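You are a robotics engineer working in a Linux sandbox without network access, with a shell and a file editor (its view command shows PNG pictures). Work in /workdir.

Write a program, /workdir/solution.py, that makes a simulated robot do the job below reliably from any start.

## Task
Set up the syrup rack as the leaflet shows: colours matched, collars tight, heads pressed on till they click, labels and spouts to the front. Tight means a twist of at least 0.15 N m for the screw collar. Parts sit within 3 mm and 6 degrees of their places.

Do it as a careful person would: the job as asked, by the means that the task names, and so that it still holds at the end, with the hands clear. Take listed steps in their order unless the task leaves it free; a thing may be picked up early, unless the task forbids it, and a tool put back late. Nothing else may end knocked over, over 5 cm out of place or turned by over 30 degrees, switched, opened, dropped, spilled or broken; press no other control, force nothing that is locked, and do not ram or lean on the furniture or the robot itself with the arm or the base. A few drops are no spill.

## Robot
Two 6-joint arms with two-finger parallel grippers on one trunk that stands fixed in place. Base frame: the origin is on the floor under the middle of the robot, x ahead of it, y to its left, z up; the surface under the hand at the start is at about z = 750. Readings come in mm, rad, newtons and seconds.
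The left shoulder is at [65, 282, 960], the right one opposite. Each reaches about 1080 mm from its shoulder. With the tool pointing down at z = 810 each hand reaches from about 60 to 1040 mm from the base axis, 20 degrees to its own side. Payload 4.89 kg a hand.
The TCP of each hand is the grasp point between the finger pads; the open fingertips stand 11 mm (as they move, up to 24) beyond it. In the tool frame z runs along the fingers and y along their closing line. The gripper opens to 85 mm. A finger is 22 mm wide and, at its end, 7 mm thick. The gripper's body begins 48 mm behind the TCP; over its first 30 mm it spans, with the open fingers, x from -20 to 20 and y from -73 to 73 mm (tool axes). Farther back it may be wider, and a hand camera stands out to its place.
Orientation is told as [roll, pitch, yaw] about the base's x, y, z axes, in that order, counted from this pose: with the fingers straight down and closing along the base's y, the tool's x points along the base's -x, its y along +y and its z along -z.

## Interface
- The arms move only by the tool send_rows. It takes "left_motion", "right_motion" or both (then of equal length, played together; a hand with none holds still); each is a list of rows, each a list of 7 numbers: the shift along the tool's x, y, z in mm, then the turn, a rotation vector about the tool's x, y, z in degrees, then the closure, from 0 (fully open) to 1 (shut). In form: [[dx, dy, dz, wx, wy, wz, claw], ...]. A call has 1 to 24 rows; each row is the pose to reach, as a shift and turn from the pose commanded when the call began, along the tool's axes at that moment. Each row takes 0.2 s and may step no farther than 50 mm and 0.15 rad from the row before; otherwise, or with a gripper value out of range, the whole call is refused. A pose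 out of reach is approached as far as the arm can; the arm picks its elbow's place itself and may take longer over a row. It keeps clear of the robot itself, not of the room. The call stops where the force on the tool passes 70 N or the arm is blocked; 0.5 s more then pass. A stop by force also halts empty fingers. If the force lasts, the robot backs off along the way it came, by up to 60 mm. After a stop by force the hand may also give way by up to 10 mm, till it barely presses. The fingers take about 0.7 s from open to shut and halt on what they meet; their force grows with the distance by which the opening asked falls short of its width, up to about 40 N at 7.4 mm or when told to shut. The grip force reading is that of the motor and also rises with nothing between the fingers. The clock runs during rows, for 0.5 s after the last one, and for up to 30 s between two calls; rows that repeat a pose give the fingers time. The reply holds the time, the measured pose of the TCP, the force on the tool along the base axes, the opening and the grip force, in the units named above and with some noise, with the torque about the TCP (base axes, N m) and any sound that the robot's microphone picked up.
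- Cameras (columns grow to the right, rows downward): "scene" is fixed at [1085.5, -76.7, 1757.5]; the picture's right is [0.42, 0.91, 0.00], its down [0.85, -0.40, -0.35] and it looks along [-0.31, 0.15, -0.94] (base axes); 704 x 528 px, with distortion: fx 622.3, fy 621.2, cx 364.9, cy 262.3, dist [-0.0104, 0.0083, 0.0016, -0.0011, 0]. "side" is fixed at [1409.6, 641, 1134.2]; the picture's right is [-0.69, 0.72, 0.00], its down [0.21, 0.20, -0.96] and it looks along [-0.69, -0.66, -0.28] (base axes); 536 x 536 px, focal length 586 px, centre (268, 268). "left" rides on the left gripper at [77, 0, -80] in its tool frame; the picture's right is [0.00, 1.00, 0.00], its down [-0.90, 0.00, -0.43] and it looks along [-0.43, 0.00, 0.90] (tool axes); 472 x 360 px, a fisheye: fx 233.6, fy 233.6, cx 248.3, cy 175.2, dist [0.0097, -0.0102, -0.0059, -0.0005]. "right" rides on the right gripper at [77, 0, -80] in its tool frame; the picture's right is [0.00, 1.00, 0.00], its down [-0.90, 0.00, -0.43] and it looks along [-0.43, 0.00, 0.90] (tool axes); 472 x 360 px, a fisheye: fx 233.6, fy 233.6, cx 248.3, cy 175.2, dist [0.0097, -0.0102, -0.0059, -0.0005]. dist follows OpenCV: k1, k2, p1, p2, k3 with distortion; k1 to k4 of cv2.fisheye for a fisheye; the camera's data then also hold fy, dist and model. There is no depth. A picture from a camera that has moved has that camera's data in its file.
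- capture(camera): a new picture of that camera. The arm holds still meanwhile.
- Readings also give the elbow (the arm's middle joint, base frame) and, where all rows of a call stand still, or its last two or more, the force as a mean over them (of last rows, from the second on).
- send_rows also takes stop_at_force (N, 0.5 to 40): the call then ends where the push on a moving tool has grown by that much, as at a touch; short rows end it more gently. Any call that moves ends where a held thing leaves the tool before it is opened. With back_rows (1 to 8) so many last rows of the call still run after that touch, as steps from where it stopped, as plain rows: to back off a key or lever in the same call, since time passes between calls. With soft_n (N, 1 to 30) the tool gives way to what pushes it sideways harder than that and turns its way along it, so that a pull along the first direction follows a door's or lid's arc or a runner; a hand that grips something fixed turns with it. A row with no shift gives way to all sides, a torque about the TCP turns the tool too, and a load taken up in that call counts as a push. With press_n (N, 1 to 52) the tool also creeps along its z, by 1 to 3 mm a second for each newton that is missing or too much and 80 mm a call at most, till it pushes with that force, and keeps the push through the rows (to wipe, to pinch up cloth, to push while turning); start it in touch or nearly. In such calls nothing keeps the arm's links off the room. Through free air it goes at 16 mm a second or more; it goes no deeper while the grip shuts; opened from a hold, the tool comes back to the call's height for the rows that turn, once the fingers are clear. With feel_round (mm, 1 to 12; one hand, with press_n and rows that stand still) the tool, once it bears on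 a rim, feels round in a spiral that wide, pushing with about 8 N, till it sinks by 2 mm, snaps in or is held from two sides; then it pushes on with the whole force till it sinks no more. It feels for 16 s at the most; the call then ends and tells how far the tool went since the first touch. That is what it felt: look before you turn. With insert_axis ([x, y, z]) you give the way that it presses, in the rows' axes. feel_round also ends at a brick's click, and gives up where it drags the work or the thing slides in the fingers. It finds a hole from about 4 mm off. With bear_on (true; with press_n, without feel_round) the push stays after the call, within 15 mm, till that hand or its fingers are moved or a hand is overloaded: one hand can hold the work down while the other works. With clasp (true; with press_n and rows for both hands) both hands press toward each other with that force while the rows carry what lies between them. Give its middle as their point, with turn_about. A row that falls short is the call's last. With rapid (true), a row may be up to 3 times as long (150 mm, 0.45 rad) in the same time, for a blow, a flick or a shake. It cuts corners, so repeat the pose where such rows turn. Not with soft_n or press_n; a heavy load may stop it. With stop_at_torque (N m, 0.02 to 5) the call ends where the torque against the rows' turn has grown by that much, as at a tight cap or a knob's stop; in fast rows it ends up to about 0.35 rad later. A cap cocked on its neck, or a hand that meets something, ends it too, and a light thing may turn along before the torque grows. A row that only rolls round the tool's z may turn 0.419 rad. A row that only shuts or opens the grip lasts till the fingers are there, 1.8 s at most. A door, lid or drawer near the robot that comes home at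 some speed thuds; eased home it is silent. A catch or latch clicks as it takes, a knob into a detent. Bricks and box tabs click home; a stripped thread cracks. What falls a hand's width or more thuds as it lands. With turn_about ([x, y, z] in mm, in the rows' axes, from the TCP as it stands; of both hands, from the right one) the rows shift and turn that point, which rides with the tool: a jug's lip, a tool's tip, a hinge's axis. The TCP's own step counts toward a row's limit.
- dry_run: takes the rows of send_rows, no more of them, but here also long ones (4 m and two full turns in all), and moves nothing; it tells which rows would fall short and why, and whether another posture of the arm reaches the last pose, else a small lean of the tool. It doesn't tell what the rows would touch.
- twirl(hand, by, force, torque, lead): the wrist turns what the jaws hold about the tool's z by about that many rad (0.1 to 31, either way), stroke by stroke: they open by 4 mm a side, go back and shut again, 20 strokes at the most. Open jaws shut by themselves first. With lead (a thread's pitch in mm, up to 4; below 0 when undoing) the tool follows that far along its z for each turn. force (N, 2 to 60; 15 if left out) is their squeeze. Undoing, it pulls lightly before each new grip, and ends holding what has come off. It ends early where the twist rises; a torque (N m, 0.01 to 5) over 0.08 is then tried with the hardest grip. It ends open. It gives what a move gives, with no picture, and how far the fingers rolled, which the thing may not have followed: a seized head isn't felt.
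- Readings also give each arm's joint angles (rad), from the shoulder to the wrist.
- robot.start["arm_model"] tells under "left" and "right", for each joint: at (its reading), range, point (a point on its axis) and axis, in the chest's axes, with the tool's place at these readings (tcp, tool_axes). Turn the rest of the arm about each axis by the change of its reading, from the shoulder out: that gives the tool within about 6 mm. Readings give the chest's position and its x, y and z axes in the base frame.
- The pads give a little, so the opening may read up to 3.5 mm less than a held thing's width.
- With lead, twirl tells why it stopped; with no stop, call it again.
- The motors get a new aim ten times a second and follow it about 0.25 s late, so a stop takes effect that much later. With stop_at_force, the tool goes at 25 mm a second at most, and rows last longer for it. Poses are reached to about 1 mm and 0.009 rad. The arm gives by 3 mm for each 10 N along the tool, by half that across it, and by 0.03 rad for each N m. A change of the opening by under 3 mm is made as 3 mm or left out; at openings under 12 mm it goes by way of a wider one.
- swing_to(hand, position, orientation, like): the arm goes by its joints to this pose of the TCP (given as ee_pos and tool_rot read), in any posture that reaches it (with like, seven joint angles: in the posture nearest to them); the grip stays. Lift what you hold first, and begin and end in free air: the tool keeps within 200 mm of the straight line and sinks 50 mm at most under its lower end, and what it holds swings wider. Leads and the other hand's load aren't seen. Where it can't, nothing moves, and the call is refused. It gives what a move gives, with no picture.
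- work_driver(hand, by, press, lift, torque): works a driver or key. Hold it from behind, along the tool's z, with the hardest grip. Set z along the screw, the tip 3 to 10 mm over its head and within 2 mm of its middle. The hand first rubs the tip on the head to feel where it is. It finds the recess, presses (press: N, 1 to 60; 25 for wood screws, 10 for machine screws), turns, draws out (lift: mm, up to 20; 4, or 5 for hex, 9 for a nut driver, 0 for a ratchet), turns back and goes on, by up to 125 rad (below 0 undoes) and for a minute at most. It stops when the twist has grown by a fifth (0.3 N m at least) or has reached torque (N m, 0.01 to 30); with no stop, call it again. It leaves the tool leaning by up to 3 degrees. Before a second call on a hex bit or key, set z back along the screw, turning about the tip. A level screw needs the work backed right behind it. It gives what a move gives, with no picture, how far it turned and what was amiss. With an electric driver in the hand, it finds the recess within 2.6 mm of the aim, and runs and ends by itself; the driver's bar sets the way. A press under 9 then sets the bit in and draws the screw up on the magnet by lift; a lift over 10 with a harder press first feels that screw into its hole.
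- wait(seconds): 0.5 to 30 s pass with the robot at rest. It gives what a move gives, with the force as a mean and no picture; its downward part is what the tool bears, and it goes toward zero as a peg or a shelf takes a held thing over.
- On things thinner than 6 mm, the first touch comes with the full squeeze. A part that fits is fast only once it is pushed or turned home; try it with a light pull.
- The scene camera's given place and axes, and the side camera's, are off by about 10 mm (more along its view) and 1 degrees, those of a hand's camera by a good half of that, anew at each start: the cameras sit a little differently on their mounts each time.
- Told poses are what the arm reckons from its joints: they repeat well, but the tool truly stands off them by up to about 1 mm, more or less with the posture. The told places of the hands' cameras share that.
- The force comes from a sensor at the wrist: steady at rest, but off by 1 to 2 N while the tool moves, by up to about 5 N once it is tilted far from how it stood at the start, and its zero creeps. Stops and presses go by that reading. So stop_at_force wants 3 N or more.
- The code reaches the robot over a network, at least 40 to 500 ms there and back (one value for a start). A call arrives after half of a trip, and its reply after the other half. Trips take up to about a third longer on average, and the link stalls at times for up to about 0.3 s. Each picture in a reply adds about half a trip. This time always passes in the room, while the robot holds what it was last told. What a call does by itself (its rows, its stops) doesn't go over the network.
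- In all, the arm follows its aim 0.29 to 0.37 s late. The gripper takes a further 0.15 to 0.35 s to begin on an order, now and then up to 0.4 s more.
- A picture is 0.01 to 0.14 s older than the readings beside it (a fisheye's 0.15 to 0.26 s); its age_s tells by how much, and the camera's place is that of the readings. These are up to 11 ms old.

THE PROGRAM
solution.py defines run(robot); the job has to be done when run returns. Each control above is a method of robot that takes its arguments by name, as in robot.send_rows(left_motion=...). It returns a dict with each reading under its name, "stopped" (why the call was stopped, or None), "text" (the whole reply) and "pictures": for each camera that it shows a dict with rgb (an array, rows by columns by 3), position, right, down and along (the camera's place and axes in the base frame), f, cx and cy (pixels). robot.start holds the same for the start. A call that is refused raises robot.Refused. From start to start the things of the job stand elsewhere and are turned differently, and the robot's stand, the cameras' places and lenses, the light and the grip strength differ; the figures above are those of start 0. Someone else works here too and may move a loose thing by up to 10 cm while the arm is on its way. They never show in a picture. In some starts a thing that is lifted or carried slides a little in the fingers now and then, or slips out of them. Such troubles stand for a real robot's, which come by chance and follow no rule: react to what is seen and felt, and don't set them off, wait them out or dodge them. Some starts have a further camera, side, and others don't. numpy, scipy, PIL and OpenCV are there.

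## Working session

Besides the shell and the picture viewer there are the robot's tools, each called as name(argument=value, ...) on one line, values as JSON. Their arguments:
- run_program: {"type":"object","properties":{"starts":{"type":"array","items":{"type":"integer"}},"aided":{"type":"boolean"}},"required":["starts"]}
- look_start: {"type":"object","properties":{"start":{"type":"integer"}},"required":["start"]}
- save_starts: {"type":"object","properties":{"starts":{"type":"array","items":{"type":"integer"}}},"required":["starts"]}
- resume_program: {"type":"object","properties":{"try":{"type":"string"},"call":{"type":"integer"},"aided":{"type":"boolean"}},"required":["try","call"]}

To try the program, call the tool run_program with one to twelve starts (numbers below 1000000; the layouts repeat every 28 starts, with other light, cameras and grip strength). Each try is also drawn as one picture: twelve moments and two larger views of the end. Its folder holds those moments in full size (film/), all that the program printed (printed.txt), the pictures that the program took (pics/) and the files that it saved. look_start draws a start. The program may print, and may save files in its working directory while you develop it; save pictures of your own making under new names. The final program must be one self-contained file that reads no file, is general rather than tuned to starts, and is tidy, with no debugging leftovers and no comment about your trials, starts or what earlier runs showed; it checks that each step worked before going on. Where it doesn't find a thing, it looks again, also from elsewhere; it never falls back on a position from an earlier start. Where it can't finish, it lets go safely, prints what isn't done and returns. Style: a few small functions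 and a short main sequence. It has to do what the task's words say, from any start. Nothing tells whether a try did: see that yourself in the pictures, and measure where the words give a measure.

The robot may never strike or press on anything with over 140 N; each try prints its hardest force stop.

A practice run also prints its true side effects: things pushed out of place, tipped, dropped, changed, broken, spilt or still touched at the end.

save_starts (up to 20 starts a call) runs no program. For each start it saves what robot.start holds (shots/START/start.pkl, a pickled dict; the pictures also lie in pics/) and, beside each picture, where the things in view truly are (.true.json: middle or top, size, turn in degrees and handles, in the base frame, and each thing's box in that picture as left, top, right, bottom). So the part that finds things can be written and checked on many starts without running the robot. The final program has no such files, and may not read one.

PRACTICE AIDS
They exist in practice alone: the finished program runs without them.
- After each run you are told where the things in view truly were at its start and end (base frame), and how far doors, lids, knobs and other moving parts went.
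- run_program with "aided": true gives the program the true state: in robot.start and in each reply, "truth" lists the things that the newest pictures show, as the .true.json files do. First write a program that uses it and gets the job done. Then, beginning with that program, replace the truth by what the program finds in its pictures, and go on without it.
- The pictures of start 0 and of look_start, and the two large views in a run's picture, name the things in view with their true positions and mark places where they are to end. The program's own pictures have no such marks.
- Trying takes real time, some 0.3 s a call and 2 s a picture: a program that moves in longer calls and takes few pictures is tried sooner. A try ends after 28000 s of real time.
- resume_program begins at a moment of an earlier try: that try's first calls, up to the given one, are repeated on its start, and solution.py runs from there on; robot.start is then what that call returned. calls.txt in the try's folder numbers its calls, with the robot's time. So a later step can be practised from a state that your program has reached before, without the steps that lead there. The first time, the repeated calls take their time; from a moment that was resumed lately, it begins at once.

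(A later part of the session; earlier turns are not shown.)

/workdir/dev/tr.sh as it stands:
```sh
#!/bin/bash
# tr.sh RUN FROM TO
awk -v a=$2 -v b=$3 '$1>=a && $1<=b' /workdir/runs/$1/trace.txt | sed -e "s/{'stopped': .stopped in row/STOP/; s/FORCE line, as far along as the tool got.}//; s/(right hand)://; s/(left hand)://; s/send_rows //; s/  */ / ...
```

```bash
cd /workdir; for s in 1200 1202 1204 1205; do echo "== $s"; grep -E '!!|PRINT|push_free|STAGED|real ' runs/032_start$s/trace.txt | cut -c1-170; done
```

```text
== 1200
225   STAGED drop of collar
228   !! MOVED screw collar1 [801.  -1. 892.] -> [885.  67. 760.] yaw 169.0 41.0 tilt 0 0
228   !! MOVED screw collar2 [731. -17. 892.] -> [801.  -1. 892.] yaw 80.0 169.0 tilt 0 0
228   !! MOVED screw collar0 [728.  66. 955.] -> [731. -17. 892.] yaw 32.0 80.0 tilt 9 0 in tool [ 0.1  0.3 17. ] [ 65.4 -48.7  81.7]
229 PRINT Setback: the collar slipped out of the fingers.
317   STAGED drop of orange head
320   !! MOVED orange pump head [764.  88. 982.] -> [759.  63. 762.] yaw 151.0 21.0 tilt 8 180 in tool [11.6  6.  22.6] [-15.4 -31.8 239.1]
321 PRINT Setback: the orange head slipped out of the fingers.
330    push_free  orange head
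336     !! MOVED syrup rack [731. -18. 768.] -> [735. -25. 768.] yaw -166.0 -163.0 tilt 0 0 in tool [-84.7  49.7  30.2] [-64.5  30.5  26.9]
336     !! MOVED vanilla flask [801.  -1. 827.] -> [804.  -4. 827.] yaw -166.0 -163.0 tilt 0 0
336     !! MOVED cream pump [801.  -2. 858.] -> [804.  -4. 858.] yaw -68.0 -65.0 tilt 0 0
336     !! MOVED caramel flask [731. -17. 827.] -> [735. -24. 827.] yaw -166.0 -163.0 tilt 0 0
336     !! MOVED orange pump [731. -18. 858.] -> [735. -24. 858.] yaw -91.0 -88.0 tilt 0 0
336     !! MOVED mint flask [661. -35. 827.] -> [666. -44. 827.] yaw -166.0 -163.0 tilt 0 0 in tool [-77.  -19.5 -31.5] [-58.3 -38.8 -34.3]
336     !! MOVED green pump [662. -35. 858.] -> [667. -45. 858.] yaw -64.0 -61.0 tilt 0 0 in tool [-83.7 -18.7 -61.8] [-65.8 -38.6 -64.4]
336     !! MOVED screw collar1 [661. -35. 892.] -> [666. -44. 892.] yaw 39.0 41.0 tilt 0 0
336     !! MOVED cream pump head [798.  12. 939.] -> [800.   9. 939.] yaw -166.0 -163.0 tilt 0 0
336     !! MOVED screw collar2 [801.  -1. 892.] -> [804.  -4. 892.] yaw 169.0 172.0 tilt 0 0
336     !! MOVED screw collar0 [731. -17. 892.] -> [735. -24. 892.] yaw 80.0 83.0 tilt 0 0
339    push_free  -> True
339 PRINT Setback: the orange head has to be taken anew.
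362    push_free  orange head
368     !! MOVED syrup rack [735. -25. 768.] -> [741. -33. 768.] yaw -163.0 -159.0 tilt 0 0 in tool [-89.6   0.3  32.3] [-66.4  -6.1  27.3]
368     !! MOVED vanilla flask [804.  -4. 827.] -> [808.  -8. 827.] yaw -163.0 -159.0 tilt 0 0
368     !! MOVED cream pump [804.  -4. 858.] -> [808.  -8. 858.] yaw -65.0 -61.0 tilt 0 0
368     !! MOVED caramel flask [735. -24. 827.] -> [740. -32. 827.] yaw -163.0 -159.0 tilt 0 0 in tool [-101.6    1.4  -25.5] [-77.   -5.6 -30.7]
368     !! MOVED orange pump [735. -24. 858.] -> [741. -32. 858.] yaw -88.0 -85.0 tilt 0 0
368     !! MOVED mint flask [666. -44. 827.] -> [676. -62. 828.] yaw -163.0 -159.0 tilt 0 3 in tool [-53.1 -50.5 -36.2] [-37.5 -63.6 -40. ]
368     !! MOVED green pump [667. -45. 858.] -> [677. -64. 859.] yaw -61.0 -57.0 tilt 0 3 in tool [-61.  -50.7 -66.2] [-45.6 -64.7 -70. ]
368     !! MOVED screw collar1 [666. -44. 892.] -> [677. -65. 893.] yaw 41.0 46.0 tilt 0 3
368     !! MOVED cream pump head [800.   9. 939.] -> [803.   5. 939.] yaw -163.0 -159.0 tilt 0 0
368     !! MOVED screw collar2 [804.  -4. 892.] -> [808.  -8. 892.] yaw 172.0 176.0 tilt 0 0
368     !! MOVED screw collar0 [735. -24. 892.] -> [740. -32. 892.] yaw 83.0 86.0 tilt 0 0
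369     !! MOVED mint flask [676. -62. 828.] -> [673. -59. 827.] yaw -159.0 -157.0 tilt 3 0 in tool [-37.5 -63.6 -40. ] [-47.4 -60.9 -38. ]
369     !! MOVED green pump [677. -64. 859.] -> [674. -59. 858.] yaw -57.0 -55.0 tilt 3 0 in tool [-45.6 -64.7 -70. ] [-54.7 -60.4 -68.1]
369     !! MOVED screw collar1 [677. -65. 893.] -> [673. -59. 892.] yaw 46.0 48.0 tilt 3 0
371    push_free  -> True
371 PRINT Setback: the orange head has to be taken anew.
409 PRINT Setback: the orange head has to be taken anew.
437      !! MOVED orange pump head [757. 429. 763.] -> [755. 428. 760.] yaw 102.0 -174.0 tilt 92 94 in tool [-4.4 14.3 27.3] [-2.1 16.3 29.4]
438 PRINT Setback: the orange head has to be taken anew.
470 PRINT Setback: the orange head has to be taken anew.
540 real 1561 s, cpu 91 s, 308 MB
== 1202
128 PRINT Setback: no hand has a free grip on the orange flask.
352   !! MOVED purple jam jar [681. -58. 456.] -> [789.  58. 456.] yaw -10.0 -90.0 tilt 0 0
356   STAGED drop of collar
359   !! MOVED screw collar1 [810. 223. 998.] -> [810. 219. 766.] yaw 101.0 108.0 tilt 2 0 in tool [ 0.3  0.  16.9] [ -1.7   4.2 248.8]
360 PRINT Setback: the collar slipped out of the fingers.
429   STAGED drop of cream head
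432   !! MOVED cream pump head [818. 112. 980.] -> [739. 148. 764.] yaw 35.0 53.0 tilt 5 100 in tool [-14.2  -0.2  24.8] [ 81.7 -42.7 232.7]
433 PRINT Setback: the cream head slipped out of the fingers.
442    push_free  cream head
448     !! MOVED syrup rack [768.  -3. 768.] -> [788. -17. 768.] yaw 76.0 70.0 tilt 0 0 in tool [-42.1 -73.   20.5] [-41.2 -50.1  22.5]
448     !! MOVED vanilla flask [752. -74. 827.] -> [762. -84. 827.] yaw 78.0 70.0 tilt 0 0
448     !! MOVED cream pump [752. -74. 858.] -> [761. -84. 858.] yaw 167.0 160.0 tilt 0 0
448     !! MOVED caramel flask [769.  -3. 827.] -> [787. -16. 827.] yaw 75.0 69.0 tilt 0 0 in tool [-55.3 -72.7 -37. ] [-52.1 -48.6 -35.5]
448     !! MOVED orange pump [768.  -3. 858.] -> [786. -16. 858.] yaw 178.0 172.0 tilt 0 0
448     !! MOVED mint flask [785.  67. 827.] -> [811.  51. 827.] yaw 76.0 70.0 tilt 0 0 in tool [-70.5  -2.6 -33.5] [-76.1  18.2 -29.9]
448     !! MOVED green pump [785.  67. 858.] -> [811.  51. 858.] yaw -168.0 -174.0 tilt 0 0 in tool [-76.9  -2.4 -63.8] [-82.4  18.5 -60.3]
448     !! MOVED screw collar0 [785.  67. 892.] -> [811.  51. 892.] yaw -38.0 -45.0 tilt 0 0
448     !! MOVED screw collar1 [769.  -3. 892.] -> [787. -16. 892.] yaw -11.0 -17.0 tilt 0 0
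448     !! MOVED screw collar2 [752. -74. 892.] -> [762. -84. 892.] yaw -36.0 -44.0 tilt 0 0
451    push_free  -> True
451 PRINT Setback: the cream head has to be taken anew.
487      !! MOVED cream pump head [786. 473. 763.] -> [784. 473. 760.] yaw 126.0 62.0 tilt 100 94 in tool [ 7.6 13.6 31.9] [ 5.4 14.1 34.8]
488 PRINT Setback: the cream head has to be taken anew.
508     !! MOVED cream pump head [784. 473. 760.] -> [778. 468. 764.] yaw 62.0 44.0 tilt 94 90 in tool [-1.5 -0.2 21. ] [ 2.6 11.7 31.5]
509     !! MOVED cream pump head [778. 468. 764.] -> [776. 465. 760.] yaw 44.0 61.0 tilt 90 94 in tool [ 2.6 11.7 31.5] [ 4.8 14.  34.5]
510 PRINT Setback: the fingers did not get the cream head.
538      !! MOVED cream pump head [806. 492. 765.] -> [809. 499. 760.] yaw 123.0 122.0 tilt 7 21 in tool [-1.3  0.2 21.1] [-2.6  5.1 28.7]
539 PRINT Setback: the cream head has to be taken anew.
593   STAGED drop of orange head
596   !! MOVED orange pump head [821.  77. 988.] -> [929. 226. 760.] yaw 79.0 127.0 tilt 9 94 in tool [12.2  7.1 22.5] [ 142.8 -133.7  243.5]
597 PRINT Setback: the orange head slipped out of the fingers.
620    push_free  orange head
625     !! MOVED orange pump head [930. 225. 760.] -> [937. 207. 760.] yaw 126.0 123.0 tilt 94 94 in tool [-14.6  37.9  17.2] [-6.7 36.9 19.1]
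628    push_free  -> True
628 PRINT Setback: the orange head has to be taken anew.
646 PRINT Setback: the fingers did not get the orange head.
672 PRINT Setback: the orange head has to be taken anew.
703 PRINT Setback: the orange head has to be taken anew.
757   STAGED drop of green head
760   !! MOVED green pump head [ 835.  103. 1000.] -> [759. 124. 759.] yaw 76.0 113.0 tilt 9 76 in tool [11.2 -6.3 22. ] [-82.7  60.7 247.8]
761 PRINT Setback: the green head slipped out of the fingers.
783    push_free  green head
789     !! MOVED green pump head [759. 124. 759.] -> [777. 118. 760.] yaw 113.0 159.0 tilt 76 90 in tool [-11.8 -33.9  31.2] [ -6.5 -32.4  27. ]
792    push_free  -> True
792 PRINT Setback: the green head has to be taken anew.
804    push_free  green head
810     !! MOVED syrup rack [788. -17. 768.] -> [818. -43. 768.] yaw 70.0 59.0 tilt 0 0 in tool [-73.4 -21.4  28.5] [-54.  -13.   24.7]
810     !! MOVED vanilla flask [762. -84. 827.] -> [ 781. -104.  827.] yaw 70.0 59.0 tilt 0 0
810     !! MOVED cream pump [761. -84. 858.] -> [ 780. -104.  858.] yaw 160.0 149.0 tilt 0 0
810     !! MOVED caramel flask [787. -16. 827.] -> [818. -42. 827.] yaw 70.0 59.0 tilt 0 0 in tool [-82.9 -27.1 -29.5] [-63.5 -18.1 -33.3]
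810     !! MOVED orange pump [787. -17. 858.] -> [817. -42. 858.] yaw 172.0 162.0 tilt 0 0
810     !! MOVED mint flask [811.  51. 827.] -> [854.  19. 827.] yaw 70.0 59.0 tilt 0 0 in tool [-71.5  42.5 -39.1] [-64.8  52.3 -40.4]
810     !! MOVED green pump [811.  51. 858.] -> [854.  19. 858.] yaw -174.0 175.0 tilt 0 0
810     !! MOVED screw collar0 [811.  51. 892.] -> [854.  19. 892.] yaw -45.0 -55.0 tilt 0 0
810     !! MOVED cream pump head [774. -89. 939.] -> [ 792. -112.  939.] yaw 69.0 59.0 tilt 0 0
810     !! MOVED screw collar1 [787. -16. 892.] -> [818. -42. 892.] yaw -17.0 -27.0 tilt 0 0
810     !! MOVED orange pump head [800. -21. 939.] -> [829. -49. 939.] yaw 70.0 60.0 tilt 1 1
810     !! MOVED screw collar2 [762. -84. 892.] -> [ 781. -104.  892.] yaw -44.0 -54.0 tilt 0 0
813    push_free  -> True
813 PRINT Setback: the green head has to be taken anew.
853      !! MOVED green pump head [ 778. -404.  760.] -> [ 780. -407.  759.] yaw -122.0 167.0 tilt 96 76 in tool [12.3 13.7 23.8] [ 8.7 14.  24.4]
854 PRINT Setback: the green head has to be taken anew.
883 PRINT Setback: the green head has to be taken anew.
941 real 2767 s, cpu 235 s, 517 MB
== 1204
220   STAGED drop of collar
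223   !! MOVED screw collar2 [809.  27. 892.] -> [814. 106. 760.] yaw 130.0 -55.0 tilt 0 180
223   !! MOVED screw collar1 [811. 162. 956.] -> [809.  27. 892.] yaw 47.0 130.0 tilt 4 0 in tool [-0.3 -0.5 18.1] [ -82.5 -100.7   92.3]
224 PRINT Setback: the collar slipped out of the fingers.
233    push_free  collar
239     !! MOVED syrup rack [766. -31. 768.] -> [778. -47. 768.] yaw -126.0 -134.0 tilt 0 0
239     !! MOVED vanilla flask [809.  27. 827.] -> [827.   5. 827.] yaw -125.0 -133.0 tilt 0 0 in tool [-55.5 -51.5 -36.4] [-75.1 -13.3 -30.2]
239     !! MOVED cream pump [808.  27. 858.] -> [826.   5. 858.] yaw -35.0 -42.0 tilt 0 0 in tool [-60.9 -51.5 -67. ] [-80.7 -13.2 -60.7]
239     !! MOVED caramel flask [766. -33. 827.] -> [782. -52. 829.] yaw -127.0 -134.0 tilt 0 7
239     !! MOVED orange pump [765. -33. 858.] -> [785. -56. 860.] yaw 67.0 59.0 tilt 0 7
239     !! MOVED mint flask [723. -89. 827.] -> [727. -99. 827.] yaw -127.0 -134.0 tilt 0 0
239     !! MOVED green pump [722. -89. 858.] -> [727. -98. 858.] yaw -40.0 -48.0 tilt 0 0
239     !! MOVED screw collar1 [809.  27. 892.] -> [827.   5. 892.] yaw 130.0 123.0 tilt 0 0
240     !! MOVED caramel flask [782. -52. 829.] -> [777. -47. 827.] yaw -134.0 -135.0 tilt 7 0 in tool [-31.6 -70.3 -41.8] [-24.8 -80.1 -42.9]
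240     !! MOVED orange pump [785. -56. 860.] -> [778. -48. 858.] yaw 59.0 58.0 tilt 7 0
242    push_free  -> True
242 PRINT Setback: the collar has to be taken anew.
281 PRINT Setback: the collar has to be taken anew.
307 PRINT Setback: the collar has to be taken anew.
334 PRINT Setback: the collar has to be taken anew.
351   !! MOVED screw collar2 [770. 484. 760.] -> [861. 452. 760.] yaw -163.0 -160.0 tilt 0 0 in tool [ 0.3 -1.5 76.9] [-65.3 -71.9  17.3]
356 PRINT Setback: the fingers did not get the collar.
475   STAGED drop of cream head
479   !! MOVED cream pump head [830. 230. 972.] -> [791. 187. 768.] yaw 11.0 -42.0 tilt 14 180 in tool [14.  -5.4 20.4] [ 62.1 -11.8 226.9]
480 PRINT Setback: the cream head slipped out of the fingers.
501    push_free  cream head
504     !! MOVED cream pump head [791. 187. 768.] -> [782. 107. 762.] yaw -42.0 -60.0 tilt 180 180 in tool [18.8 12.6 21. ] [ 5.7  3.6 27. ]
507    push_free  -> True
507 PRINT Setback: the cream head has to be taken anew.
536 PRINT Setback: the cream head has to be taken anew.
562      !! MOVED cream pump head [ 782. -447.  764.] -> [ 785. -449.  760.] yaw -45.0 166.0 tilt 91 94 in tool [ 5.6 13.2 28.1] [ 2.4 16.4 31.1]
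563 PRINT Setback: the cream head has to be taken anew.
593      !! MOVED cream pump head [ 732. -508.  764.] -> [ 727. -510.  760.] yaw -118.0 -118.0 tilt 6 21 in tool [-1.3  0.3 21.3] [-2.4  2.5 27.5]
594 PRINT Setback: the cream head has to be taken anew.
614   !! MOVED leaflet [546.  -7. 883.] -> [568.  31. 883.] yaw 89.0 91.0 tilt 0 0
647   STAGED drop of orange head
650   !! MOVED orange pump head [807. 116. 977.] -> [728. -11. 760.] yaw 151.0 46.0 tilt 10 90 in tool [12.4  6.8 19.6] [-114.8  -65.2  239. ]
651 PRINT Setback: the orange head slipped out of the fingers.
672    push_free  orange head
677     !! MOVED leaflet [568.  31. 883.] -> [561.  31. 883.] yaw 91.0 91.0 tilt 0 0
681    push_free  -> True
681 PRINT Setback: the orange head has to be taken anew.
708 PRINT Setback: the orange head has to be taken anew.
734 PRINT Setback: the orange head has to be taken anew.
785   STAGED drop of green head
789   !! MOVED green pump head [803. 112. 980.] -> [801. 225. 765.] yaw -5.0 47.0 tilt 4 76 in tool [12.7 -6.7 21.5] [-66.2  47.6 244.7]
790 PRINT Setback: the green head slipped out of the fingers.
811    push_free  green head
815     !! MOVED wide draining board [829. 260. 814.] -> [833. 253. 814.] yaw 90.0 91.0 tilt 0 0 in tool [ 38.7  17.9 -27.5] [ 25.   13.2 -32.5]
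818    push_free  -> True
818 PRINT Setback: the green head has to be taken anew.
840     !! MOVED wide draining board [832. 254. 816.] -> [825. 262. 831.] yaw 91.0 95.0 tilt 2 8 in tool [ 15.4 -40.7 -41.2] [ 13.4 -50.3 -27.6]
841      !! MOVED green pump head [816. 209. 795.] -> [814. 268. 766.] yaw 127.0 63.0 tilt 93 94 in tool [-2.6 -2.5 13. ] [-65.6 -36.  207.3]
841      !! MOVED wide draining board [825. 262. 831.] -> [827. 242. 814.] yaw 95.0 96.0 tilt 8 0 in tool [ 13.4 -50.3 -27.6] [-93.6 -34.4 158.8]
841 PRINT Setback: the green head slipped out of the fingers.
877 PRINT Setback: the green head has to be taken anew.
906      !! MOVED green pump head [684. 528. 764.] -> [679. 528. 760.] yaw -61.0 -61.0 tilt 5 21 in tool [-2.7  0.  21.3] [-4.4 -3.6 26.4]
907 PRINT Setback: the green head has to be taken anew.
948 real 2549 s, cpu 141 s, 476 MB
== 1205
133 PRINT Setback: the orange pump is not where it was.
188   STAGED drop of collar
191   !! MOVED screw collar2 [805. 319. 766.] -> [816. 218. 775.] yaw -73.0 20.0 tilt 0 131
191   !! MOVED screw collar1 [767. 241. 952.] -> [805. 319. 766.] yaw 81.0 -73.0 tilt 9 0 in tool [ 1.2  0.1 16.9] [-90.7  -5.6 200.4]
191   !! MOVED green pump head [742. 259. 768.] -> [741. 270. 767.] yaw 90.0 130.0 tilt 0 15
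192 PRINT Setback: the collar slipped out of the fingers.
202    push_free  collar
206     !! MOVED screw collar2 [816. 218. 775.] -> [775. 222. 773.] yaw 20.0 78.0 tilt 131 90 in tool [45.4 12.5 18.7] [23.  -0.4 18.2]
209    push_free  -> True
209 PRINT Setback: the collar has to be taken anew.
220    push_free  collar
225     !! MOVED screw collar2 [775. 222. 773.] -> [780. 222. 774.] yaw 78.0 70.0 tilt 90 99 in tool [34.4 22.2  9.9] [18.6 12.4 10.7]
228    push_free  -> True
228 PRINT Setback: the collar has to be taken anew.
237    push_free  collar
241     !! MOVED screw collar2 [778. 222. 773.] -> [781. 222. 774.] yaw 79.0 67.0 tilt 90 102 in tool [-32.4 -22.8   6.3] [-18.3 -13.9  10.2]
242     !! MOVED screw collar2 [781. 222. 774.] -> [778. 222. 773.] yaw 67.0 78.0 tilt 102 90 in tool [-18.3 -13.9  10.2] [-31.6 -23.2   6.8]
244    push_free  -> True
244 PRINT Setback: the collar has to be taken anew.
254    push_free  collar
254    push_free  -> False
254    push_free  orange head
260     !! MOVED orange pump head [754. 184. 768.] -> [806.  99. 762.] yaw 5.0 -98.0 tilt 0 180 in tool [46.5 22.4  8.8] [42.4 46.8 31.3]
262     !! MOVED leaflet [440.   0. 883.] -> [446.  -8. 883.] yaw 90.0 91.0 tilt 0 0
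263    push_free  -> True
263 PRINT Setback: the collar has to be taken anew.
281 PRINT Setback: the collar has to be taken anew.
308 PRINT Setback: the collar has to be taken anew.
354   STAGED drop of collar
357   !! MOVED screw collar1 [ 755.  211. 1001.] -> [756. 212. 766.] yaw -104.0 -95.0 tilt 2 0 in tool [-1.2  0.5 16.9] [ -6.1  -2.2 251.8]
358 PRINT Setback: the collar slipped out of the fingers.
477      !! MOVED orange pump head [731. 492. 766.] -> [738. 490. 759.] yaw -3.0 153.0 tilt 96 76 in tool [-10.7 -12.4  23.3] [ -3.9 -19.4  25.9]
478 PRINT Setback: the orange head has to be taken anew.
509 PRINT Setback: the orange head has to be taken anew.
528   STAGED drop of orange head
532   !! MOVED orange pump head [737. 184. 994.] -> [632. 232. 766.] yaw 6.0 32.0 tilt 6 94 in tool [-13.7  -2.8  22.2] [ 44.9 -73.4 260.7]
533 PRINT Setback: the orange head slipped out of the fingers.
563      !! MOVED orange pump head [630. 233. 796.] -> [714. 494. 803.] yaw 29.0 -38.0 tilt 93 97 in tool [ 6.7 -1.7 35.2] [ 1.2  0.2 36.7]
563      !! MOVED green pump head [741. 269. 767.] -> [672. 293. 768.] yaw 130.0 120.0 tilt 14 0 in tool [-91.    8.8 -34.1] [ -89.5 -166.9  -48.3]
563      !! MOVED wide draining board [728. 259. 814.] -> [660. 287. 814.] yaw 90.0 95.0 tilt 0 0 in tool [-45.    7.6 -53.3] [ -51.1 -174.2  -76. ]
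568      !! MOVED orange pump head [713. 493. 769.] -> [712. 496. 760.] yaw -38.0 -33.0 tilt 97 94 in tool [ 1.1 -0.3 36.8] [-4.  -0.2 44.8]
569 PRINT Setback: the orange head has to be taken anew.
587     !! MOVED orange pump head [712. 496. 760.] -> [709. 495. 760.] yaw -33.0 -35.0 tilt 94 94 in tool [ 7.8 12.5 27. ] [10.9 13.4 27.6]
595 PRINT Setback: the orange head has to be taken anew.
625 PRINT Setback: the orange head has to be taken anew.
668 PRINT Setback: the green head is not where it was.
699   STAGED drop of green head
703   !! MOVED green pump head [711. 115. 988.] -> [572. 299. 768.] yaw -161.0 80.0 tilt 13 180 in tool [11.9  6.6 20.2] [231.9  72.9 241. ]
704 PRINT Setback: the green head slipped out of the fingers.
724    push_free  green head
729     !! MOVED green pump head [572. 299. 768.] -> [573. 339. 768.] yaw 80.0 -129.0 tilt 180 180 in tool [ 15.7 -41.4  30.2] [-21.5  26.5  31.1]
729     !! MOVED wide draining board [660. 287. 814.] -> [657. 293. 814.] yaw 95.0 95.0 tilt 0 0 in tool [ 35.1 -15.6 -64.4] [-21.3  80.1 -60.6]
732    push_free  -> True
732 PRINT Setback: the green head has to be taken anew.
755 PRINT Setback: the green head is not where it was.
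770     !! MOVED coffee cup [475. 288. 786.] -> [492. 297. 799.] yaw -175.0 -178.0 tilt 2 29 in tool [ 63.3 -38.4   6.4] [ 41.6 -34.1 -23.5]
772     !! MOVED coffee cup [491. 297. 798.] -> [482. 284. 784.] yaw -178.0 -164.0 tilt 28 0 in tool [ 42.8 -33.7 -23.1] [ 60.5 -44.4  53.3]
772 PRINT Setback: the fingers did not get the green head.
790     !! MOVED green pump head [573. 339. 768.] -> [572. 342. 768.] yaw -129.0 -118.0 tilt 180 172 in tool [-14.4  -8.2  14.6] [-14.5  -5.3  17.8]
797 PRINT Setback: the green head has to be taken anew.
820      !! MOVED green pump head [760. 350. 769.] -> [763. 353. 764.] yaw 167.0 44.0 tilt 90 75 in tool [  5.3 -13.7  28.1] [ -0.6 -16.6  28.3]
821 PRINT Setback: the green head has to be taken anew.
848 PRINT Setback: the green head has to be taken anew.
875 PRINT Setback: the green head has to be taken anew.
915 real 2485 s, cpu 129 s, 412 MB
```

```bash
cd /workdir && for s in 1201 1203; do echo "== $s"; grep -E '!!|PRINT|push_free|STAGED|real ' runs/032_start$s/trace.txt | cut -c1-170; done; dev/tr.sh 032_start1205 533 570 190
```

```text
== 1201
 82  !! MOVED syrup rack [725. -63. 768.] -> [641. -84. 768.] yaw -86.0 -84.0 tilt 0 0 in tool [-0.  36.6 78.8] [84.  21.  20.2]
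 87 PRINT Setback: the fingers did not get the rack.
141  !! MOVED mint flask [ 768. -344.  825.] -> [ 768. -344.  863.] yaw 175.0 175.0 tilt 0 1 in tool [ 3.3  0.4 26.2] [ 3.3  0.6 32.5]
180  !! MOVED mint flask [ 646. -160.  829.] -> [ 646. -155.  827.] yaw -85.0 -85.0 tilt 4 0 in tool [ 2.5 -0.  32.7] [-3.8 -1.2 34.7]
248   STAGED drop of collar
251   !! MOVED screw collar2 [677.  62. 959.] -> [1008.  -21.   53.] yaw 70.0 75.0 tilt 7 30 in tool [-0.5 -1.2 16.3] [-222.5  -63.4  956.6]
252   !! MOVED screw collar2 [1008.  -21.   53.] -> [1093.  -94.   18.] yaw 75.0 23.0 tilt 30 90
252 PRINT Setback: the collar slipped out of the fingers.
292 PRINT Setback: the collar is nowhere to be seen.
336 PRINT Setback: the collar is nowhere to be seen.
389 PRINT Setback: the collar is nowhere to be seen.
433 PRINT Setback: the collar is nowhere to be seen.
489 PRINT Not done: the cream set, from its collar on.
509   STAGED drop of orange head
513   !! MOVED orange pump head [672. -17. 998.] -> [751.  64. 762.] yaw -19.0 -49.0 tilt 10 180 in tool [10.7 -6.4 22.7] [-97.4  36.5 257.2]
514 PRINT Setback: the orange head slipped out of the fingers.
536    push_free  orange head
542     !! MOVED orange pump head [751.  64. 762.] -> [771.  69. 762.] yaw -49.0 -45.0 tilt 180 176 in tool [ -9. -35.  17.] [-14.5 -32.3  18. ]
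545    push_free  -> True
545 PRINT Setback: the orange head has to be taken anew.
575      !! MOVED orange pump head [ 660. -475.  763.] -> [ 658. -476.  760.] yaw 13.0 -151.0 tilt 89 94 in tool [  4.6 -14.   27.6] [  2.3 -16.   29.7]
576 PRINT Setback: the orange head has to be taken anew.
604 PRINT Setback: the orange head has to be taken anew.
635 PRINT Setback: the orange head has to be taken anew.
669   !! MOVED orange pump head [627. -84. 947.] -> [627. -84. 939.] yaw -86.0 -86.0 tilt 0 0 in tool [-13.5   6.3  22.8] [-14.    6.7  19. ]
685   STAGED drop of green head
689   !! MOVED green pump head [678. -46. 997.] -> [1765. -656.   47.] yaw -138.0 -20.0 tilt 7 4 in tool [13.3  5.3 21.8] [-1209.5   -95.9   996.7]
690   !! MOVED green pump head [1765. -656.   47.] -> [1968. -750.   10.] yaw -20.0 -5.0 tilt 4 94
690 PRINT Setback: the green head slipped out of the fingers.
734 PRINT Setback: the green head is nowhere to be seen.
778 PRINT Setback: the green head is nowhere to be seen.
822 PRINT Setback: the green head is nowhere to be seen.
866 PRINT Setback: the green head is nowhere to be seen.
866 PRINT Not done: the green set, from its head on.
868 real 2354 s, cpu 278 s, 506 MB
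== 1203
 77  !! MOVED vanilla flask [ 787. -241.  870.] -> [ 686.    1. 1007.] yaw 62.0 -33.0 tilt 0 0 in tool [ 1.  -0.1 31.9] [ 0.9  0.4 36.6]
197   !! MOVED screw collar1 [814. 259. 766.] -> [806. 326. 766.] yaw 90.0 94.0 tilt 0 0 in tool [ 0.1 -0.2 76.5] [-61.3 -27.7  17.3]
202 PRINT Setback: the fingers did not get the collar.
221 PRINT Setback: the collar slipped out of the fingers.
240   STAGED drop of collar
243   !! MOVED screw collar1 [743. 203. 958.] -> [739. 228. 774.] yaw 75.0 -71.0 tilt 3 90 in tool [-0.2 -0.  16.9] [ -6.3  28.  200.4]
244 PRINT Setback: the collar slipped out of the fingers.
254    push_free  collar
259     !! MOVED screw collar1 [739. 228. 774.] -> [744. 229. 773.] yaw -71.0 -75.0 tilt 90 92 in tool [24.  12.4  8.7] [20.4  9.4 11.4]
260     !! MOVED screw collar0 [826. 199. 766.] -> [821. 196. 766.] yaw 77.0 76.0 tilt 0 0 in tool [76.7 76.2  4.2] [88.2 85.9  0.8]
260     !! MOVED screw collar1 [744. 229. 773.] -> [740. 227. 774.] yaw -75.0 -78.0 tilt 92 90 in tool [20.4  9.4 11.4] [33.6 18.4  7.5]
260     !! MOVED orange pump head [743. 188. 768.] -> [737. 186. 768.] yaw 90.0 89.0 tilt 0 0 in tool [-0.8 44.8  9. ] [10.5 53.   6.5]
260     !! MOVED green pump head [743. 260. 768.] -> [739. 258. 768.] yaw 88.0 87.0 tilt 0 0 in tool [ 35.  -16.3  22. ] [48.3 -7.1 19. ]
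260     !! MOVED wide draining board [729. 260. 814.] -> [725. 258. 814.] yaw 90.0 89.0 tilt 0 0 in tool [ 22.7 -32.7 -21.5] [ 35.7 -23.5 -24.5]
262    push_free  -> True
262 PRINT Setback: the collar has to be taken anew.
272    push_free  collar
277     !! MOVED screw collar1 [739. 227. 774.] -> [752. 227. 774.] yaw -78.0 -79.0 tilt 90 98 in tool [29.9 30.5  3.6] [19.3 13.9  8.3]
280    push_free  -> True
280 PRINT Setback: the collar has to be taken anew.
289    push_free  collar
294     !! MOVED screw collar1 [749. 227. 773.] -> [756. 228. 773.] yaw -87.0 -67.0 tilt 90 94 in tool [27.3  0.4 10.9] [21.   3.6 11.4]
297    push_free  -> True
297 PRINT Setback: the collar has to be taken anew.
306    push_free  collar
310     !! MOVED screw collar1 [770. 237. 774.] -> [767. 235. 773.] yaw -54.0 -63.0 tilt 100 90 in tool [  1.2 -21.8  10.5] [  1.4 -38.6  10.2]
312    push_free  -> True
312 PRINT Setback: the collar has to be taken anew.
323    push_free  collar
326     !! MOVED screw collar1 [767. 235. 773.] -> [843. 279. 774.] yaw -63.0 -52.0 tilt 90 97 in tool [ -0.8 -23.3  17.6] [ -0.1 -17.9  16.1]
329    push_free  -> True
329 PRINT Setback: the collar has to be taken anew.
357 PRINT Setback: the collar has to be taken anew.
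376   !! MOVED leaflet [440.   0. 883.] -> [437.  -2. 883.] yaw 90.0 91.0 tilt 0 0
393 PRINT Setback: the collar has shifted.
436   STAGED drop of cream head
437   !! MOVED cream pump head [740. 330. 804.] -> [756. 300. 766.] yaw 88.0 66.0 tilt 0 92 in tool [11.8  6.8 21.1] [ 13.5  32.8 210.9]
437 PRINT Setback: the cream head slipped out of the fingers.
516 PRINT Setback: the cream head is not where it was.
535   !! MOVED cream pump head [757. 301. 766.] -> [754. 303. 766.] yaw 60.0 101.0 tilt 94 84 in tool [-13.2   2.5  21.1] [-13.9   4.8  25.5]
537 PRINT Setback: the fingers did not get the cream head.
623    push_free  cream head
627     !! MOVED cream pump head [753. 304. 765.] -> [749. 361. 765.] yaw 107.0 81.0 tilt 76 76
627     !! MOVED orange pump head [737. 188. 768.] -> [683. 264. 768.] yaw 102.0 75.0 tilt 0 0
627     !! MOVED green pump head [738. 258. 768.] -> [715. 326. 768.] yaw 88.0 62.0 tilt 0 0
627     !! MOVED wide draining board [725. 258. 814.] -> [703. 332. 814.] yaw 89.0 62.0 tilt 0 0
630    push_free  -> True
630 PRINT Setback: the cream head has to be taken anew.
726    push_free  cream head
731    push_free  -> True
731 PRINT Setback: the cream head has to be taken anew.
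820    push_free  cream head
820    push_free  -> False
820    push_free  green head
820    push_free  -> False
823 PRINT Setback: the green head is not where it was.
823    push_free  cream head
823    push_free  -> False
823    push_free  orange head
832    push_free  -> True
832 PRINT Setback: the cream head has to be taken anew.
832    push_free  cream head
832    push_free  -> False
832 PRINT Setback: no hand has a free grip on the cream head.
846    push_free  cream head
846    push_free  -> False
846 PRINT Setback: no hand has a free grip on the cream head.
858    push_free  cream head
858    push_free  -> False
858 PRINT Setback: no hand has a free grip on the cream head.
889   STAGED drop of orange head
892   !! MOVED orange pump head [700. 203. 970.] -> [694. 293. 768.] yaw 39.0 -58.0 tilt 8 180 in tool [13.3 -5.5 21.3] [-68.3   9.  226.4]
893 PRINT Setback: the orange head slipped out of the fingers.
931      !! MOVED orange pump head [791. 376. 776.] -> [794. 379. 766.] yaw 176.0 61.0 tilt 90 67 in tool [-6.  13.7 26.7] [ 3.2 16.5 31.9]
932 PRINT Setback: the orange head has to be taken anew.
947 PRINT Setback: the fingers did not get the orange head.
968     !! MOVED orange pump head [796. 379. 765.] -> [807. 385. 766.] yaw 61.0 8.0 tilt 70 90 in tool [-0.1  1.4 24.3] [ 4.  13.  31.7]
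970 PRINT Setback: the fingers did not get the orange head.
988 PRINT Setback: the fingers did not get the orange head.
1014      !! MOVED orange pump head [788. 367. 778.] -> [799. 370. 765.] yaw 58.0 79.0 tilt 7 76 in tool [-0.2  0.4 22.8] [-14.5  -9.3  24. ]
1015 PRINT Setback: the orange head has to be taken anew.
1042      !! MOVED orange pump head [764. 375. 777.] -> [777. 434. 764.] yaw -90.0 57.0 tilt 2 154 in tool [ 2.3  0.4 19. ] [ 54.3  -0.1 -14.4]
1043 PRINT Setback: the orange head has to be taken anew.
1068      !! MOVED orange pump head [763. 378. 774.] -> [762. 395. 768.] yaw 94.0 72.0 tilt 115 180 in tool [  4.7 -14.   29.1] [ 13.1 -15.8  45.2]
1069 PRINT Setback: the orange head has to be taken anew.
1089 PRINT Setback: the fingers did not get the orange head.
1114      !! MOVED cream pump head [746. 356. 765.] -> [739. 357. 765.] yaw 68.0 116.0 tilt 90 76 in tool [ -6.2 -34.6  19.2] [ -4.6 -41.4  20.8]
1114      !! MOVED orange pump head [764. 373. 774.] -> [760. 371. 770.] yaw 37.0 27.0 tilt 98 94 in tool [  8.1 -13.1  24.6] [  4.3 -17.9  26.3]
1115 PRINT Setback: the orange head has to be taken anew.
1140      !! MOVED orange pump head [778. 363. 770.] -> [779. 359. 765.] yaw 101.0 -41.0 tilt 91 76 in tool [13.2  0.7 20.5] [16.8 -1.  26.3]
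1141 PRINT Setback: the orange head has to be taken anew.
1169 PRINT Setback: the orange head has to be taken anew.
1195      !! MOVED orange pump head [789. 369. 771.] -> [790. 367. 768.] yaw 54.0 58.0 tilt 9 0 in tool [-2.8  0.3 15.5] [-4.8 -1.2 18.4]
1196 PRINT Setback: the orange head has to be taken anew.
1259   !! MOVED cream pump head [734. 357. 765.] -> [737. 357. 766.] yaw 128.0 64.0 tilt 76 94 in tool [ -3.8 -41.7  85.5] [ -3.8 -43.6  34.1]
1261 PRINT Setback: the fingers did not get the green head.
1280 PRINT Setback: the fingers did not get the green head.
1295   !! MOVED cream pump head [737. 357. 766.] -> [734. 358. 765.] yaw 64.0 130.0 tilt 94 76 in tool [-19.6  39.2  77.6] [-18.2  37.1  28.7]
1297 PRINT Setback: the fingers did not get the green head.
1316   STAGED drop of green head
1320   !! MOVED green pump head [751.  86. 986.] -> [864. 160. 762.] yaw -11.0 1.0 tilt 9 180 in tool [-12.7  -6.7  17.3] [-30.4 154.5 222.6]
1321 PRINT Setback: the green head slipped out of the fingers.
1356 PRINT Setback: the green head has to be taken anew.
1384 PRINT Setback: the green head has to be taken anew.
1424 PRINT Not done: the cream set, from its head on.
1426 real 3957 s, cpu 607 s, 618 MB
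533 take orange head -> (735.3 197.8 763.4 h4.0 t6.1) UNSURE err[ 117.2 -315.1 0.4] h-179.0 t0
533 PRINT Setback: the orange head slipped out of the fingers.
533 fit_head orange
542 locate board -> (727.5 259.6 755.9 h-0.2 t0.0) 0.80 (727.7 259.3 755.9 h-0.3 t0.0) 
542 adopt board (727.5 259.6 755.9 h-0.2 t0.0) -> (727.5 259.6 755.9 h-0.2 t0.0) 
542 find board -> (727.5 259.6 755.9 h-0.2 t0.0) 
542 locate orange head True -> (745.5 149.9 768.4 h-2.8 t0.0) 0.03 (735.3 197.8 763.4 h4.0 t6.1) UNSURE err[104.2 -48.1 -3.6] h32.0 t94
542 locate orange head True -> (643.2 237.1 768.5 h53.7 t96.7) 0.52 (735.3 197.8 763.4 h4.0 t6.1) UNSURE err[104.2 -48.1 -3.6] h32.0 t94
553 locate board -> (727.5 259.6 755.9 h-0.2 t0.0) 0.81 (727.5 259.6 755.9 h-0.2 t0.0) 
553 adopt board (727.5 259.6 755.9 h-0.2 t0.0) -> (727.5 259.6 755.9 h-0.2 t0.0) 
553 find board -> (727.5 259.6 755.9 h-0.2 t0.0) 
553 locate orange head True -> (643.3 236.8 768.6 h46.5 t97.2) 0.56 (735.3 197.8 763.4 h4.0 t6.1) UNSURE err[104.2 -48.1 -3.6] h32.0 t94
553 adopt orange head (643.3 236.8 768.6 h46.5 t97.2) -> (643.3 236.8 768.6 h46.5 t97.2) err[-2.3 2.4 0.2] h32.0 t94
553 put_on_head orange head orange
553 plan orange head -> (643.3 236.8 768.6 h46.5 t97.2) err[-2.3 2.4 0.2] h32.0 t94
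553 fetch orange head -> (643.3 236.8 768.6 h46.5 t97.2) err[-2.3 2.4 0.2] h32.0 t94
553 stand_aside orange head
553 move_aside orange head
553 plan orange head -> (643.3 236.8 768.6 h46.5 t97.2) err[-2.3 2.4 0.2] h32.0 t94
553 fetch orange head -> (643.3 236.8 768.6 h46.5 t97.2) err[-2.3 2.4 0.2] h32.0 t94
553 plan orange head -> left (-12.0 20.8 0.0 h-150.0 t90.0) (720.0 485.0 763.5 h-13.5 t97.2) (643.3 236.8 768.6 h46.5 t97.2) err[-2.3 2.4 0.2] h32.0 t94
556 confirm [orange head+0] -> 0.66 (643.3 236.8 768.6 h46.5 t97.2) err[-2.3 2.4 0.2] h32.0 t94
562 fetch orange head -> left (642.4 236.9 798.3 h47.7 t97.4) err[-3.2 2.6 29.9] h32.0 t94
562 set_down left (720.0 485.0 763.5 h-13.5 t97.2)
563 !! MOVED orange pump head [630. 233. 796.] -> [714. 494. 803.] yaw 29.0 -38.0 tilt 93 97 in tool [ 6.7 -1.7 35.2] [ 1.2 0.2 36.7]
563 !! MOVED green pump head [741. 269. 767.] -> [672. 293. 768.] yaw 130.0 120.0 tilt 14 0 in tool [-91. 8.8 -34.1] [ -89.5 -166.9 -48.3]
563 !! MOVED wide draining board [728. 259. 814.] -> [660. 287. 814.] yaw 90.0 95.0 tilt 0 0 in tool [-45. 7.6 -53.3] [ -51.1 -174.2 -76. ]
567 lower left (720.0 485.0 763.5 h-13.5 t97.2) 30 14 -> 12.79 (719.5 484.7 776.3 h-14.1 t97.0) err[ 78.6 263.3 7.9] h32.0 t94
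568 !! MOVED orange pump head [713. 493. 769.] -> [712. 496. 760.] yaw -38.0 -33.0 tilt 97 94 in tool [ 1.1 -0.3 36.8] [-4. -0.2 44.8]
569 move_aside -> True
569 take orange head -> (720.0 485.0 763.5 h-13.5 t97.2) UNSURE err[ 79.2 263.6 -4.9] h32.0 t94
569 PRINT Setback: the orange head has to be taken anew.
569 fit_head orange
```

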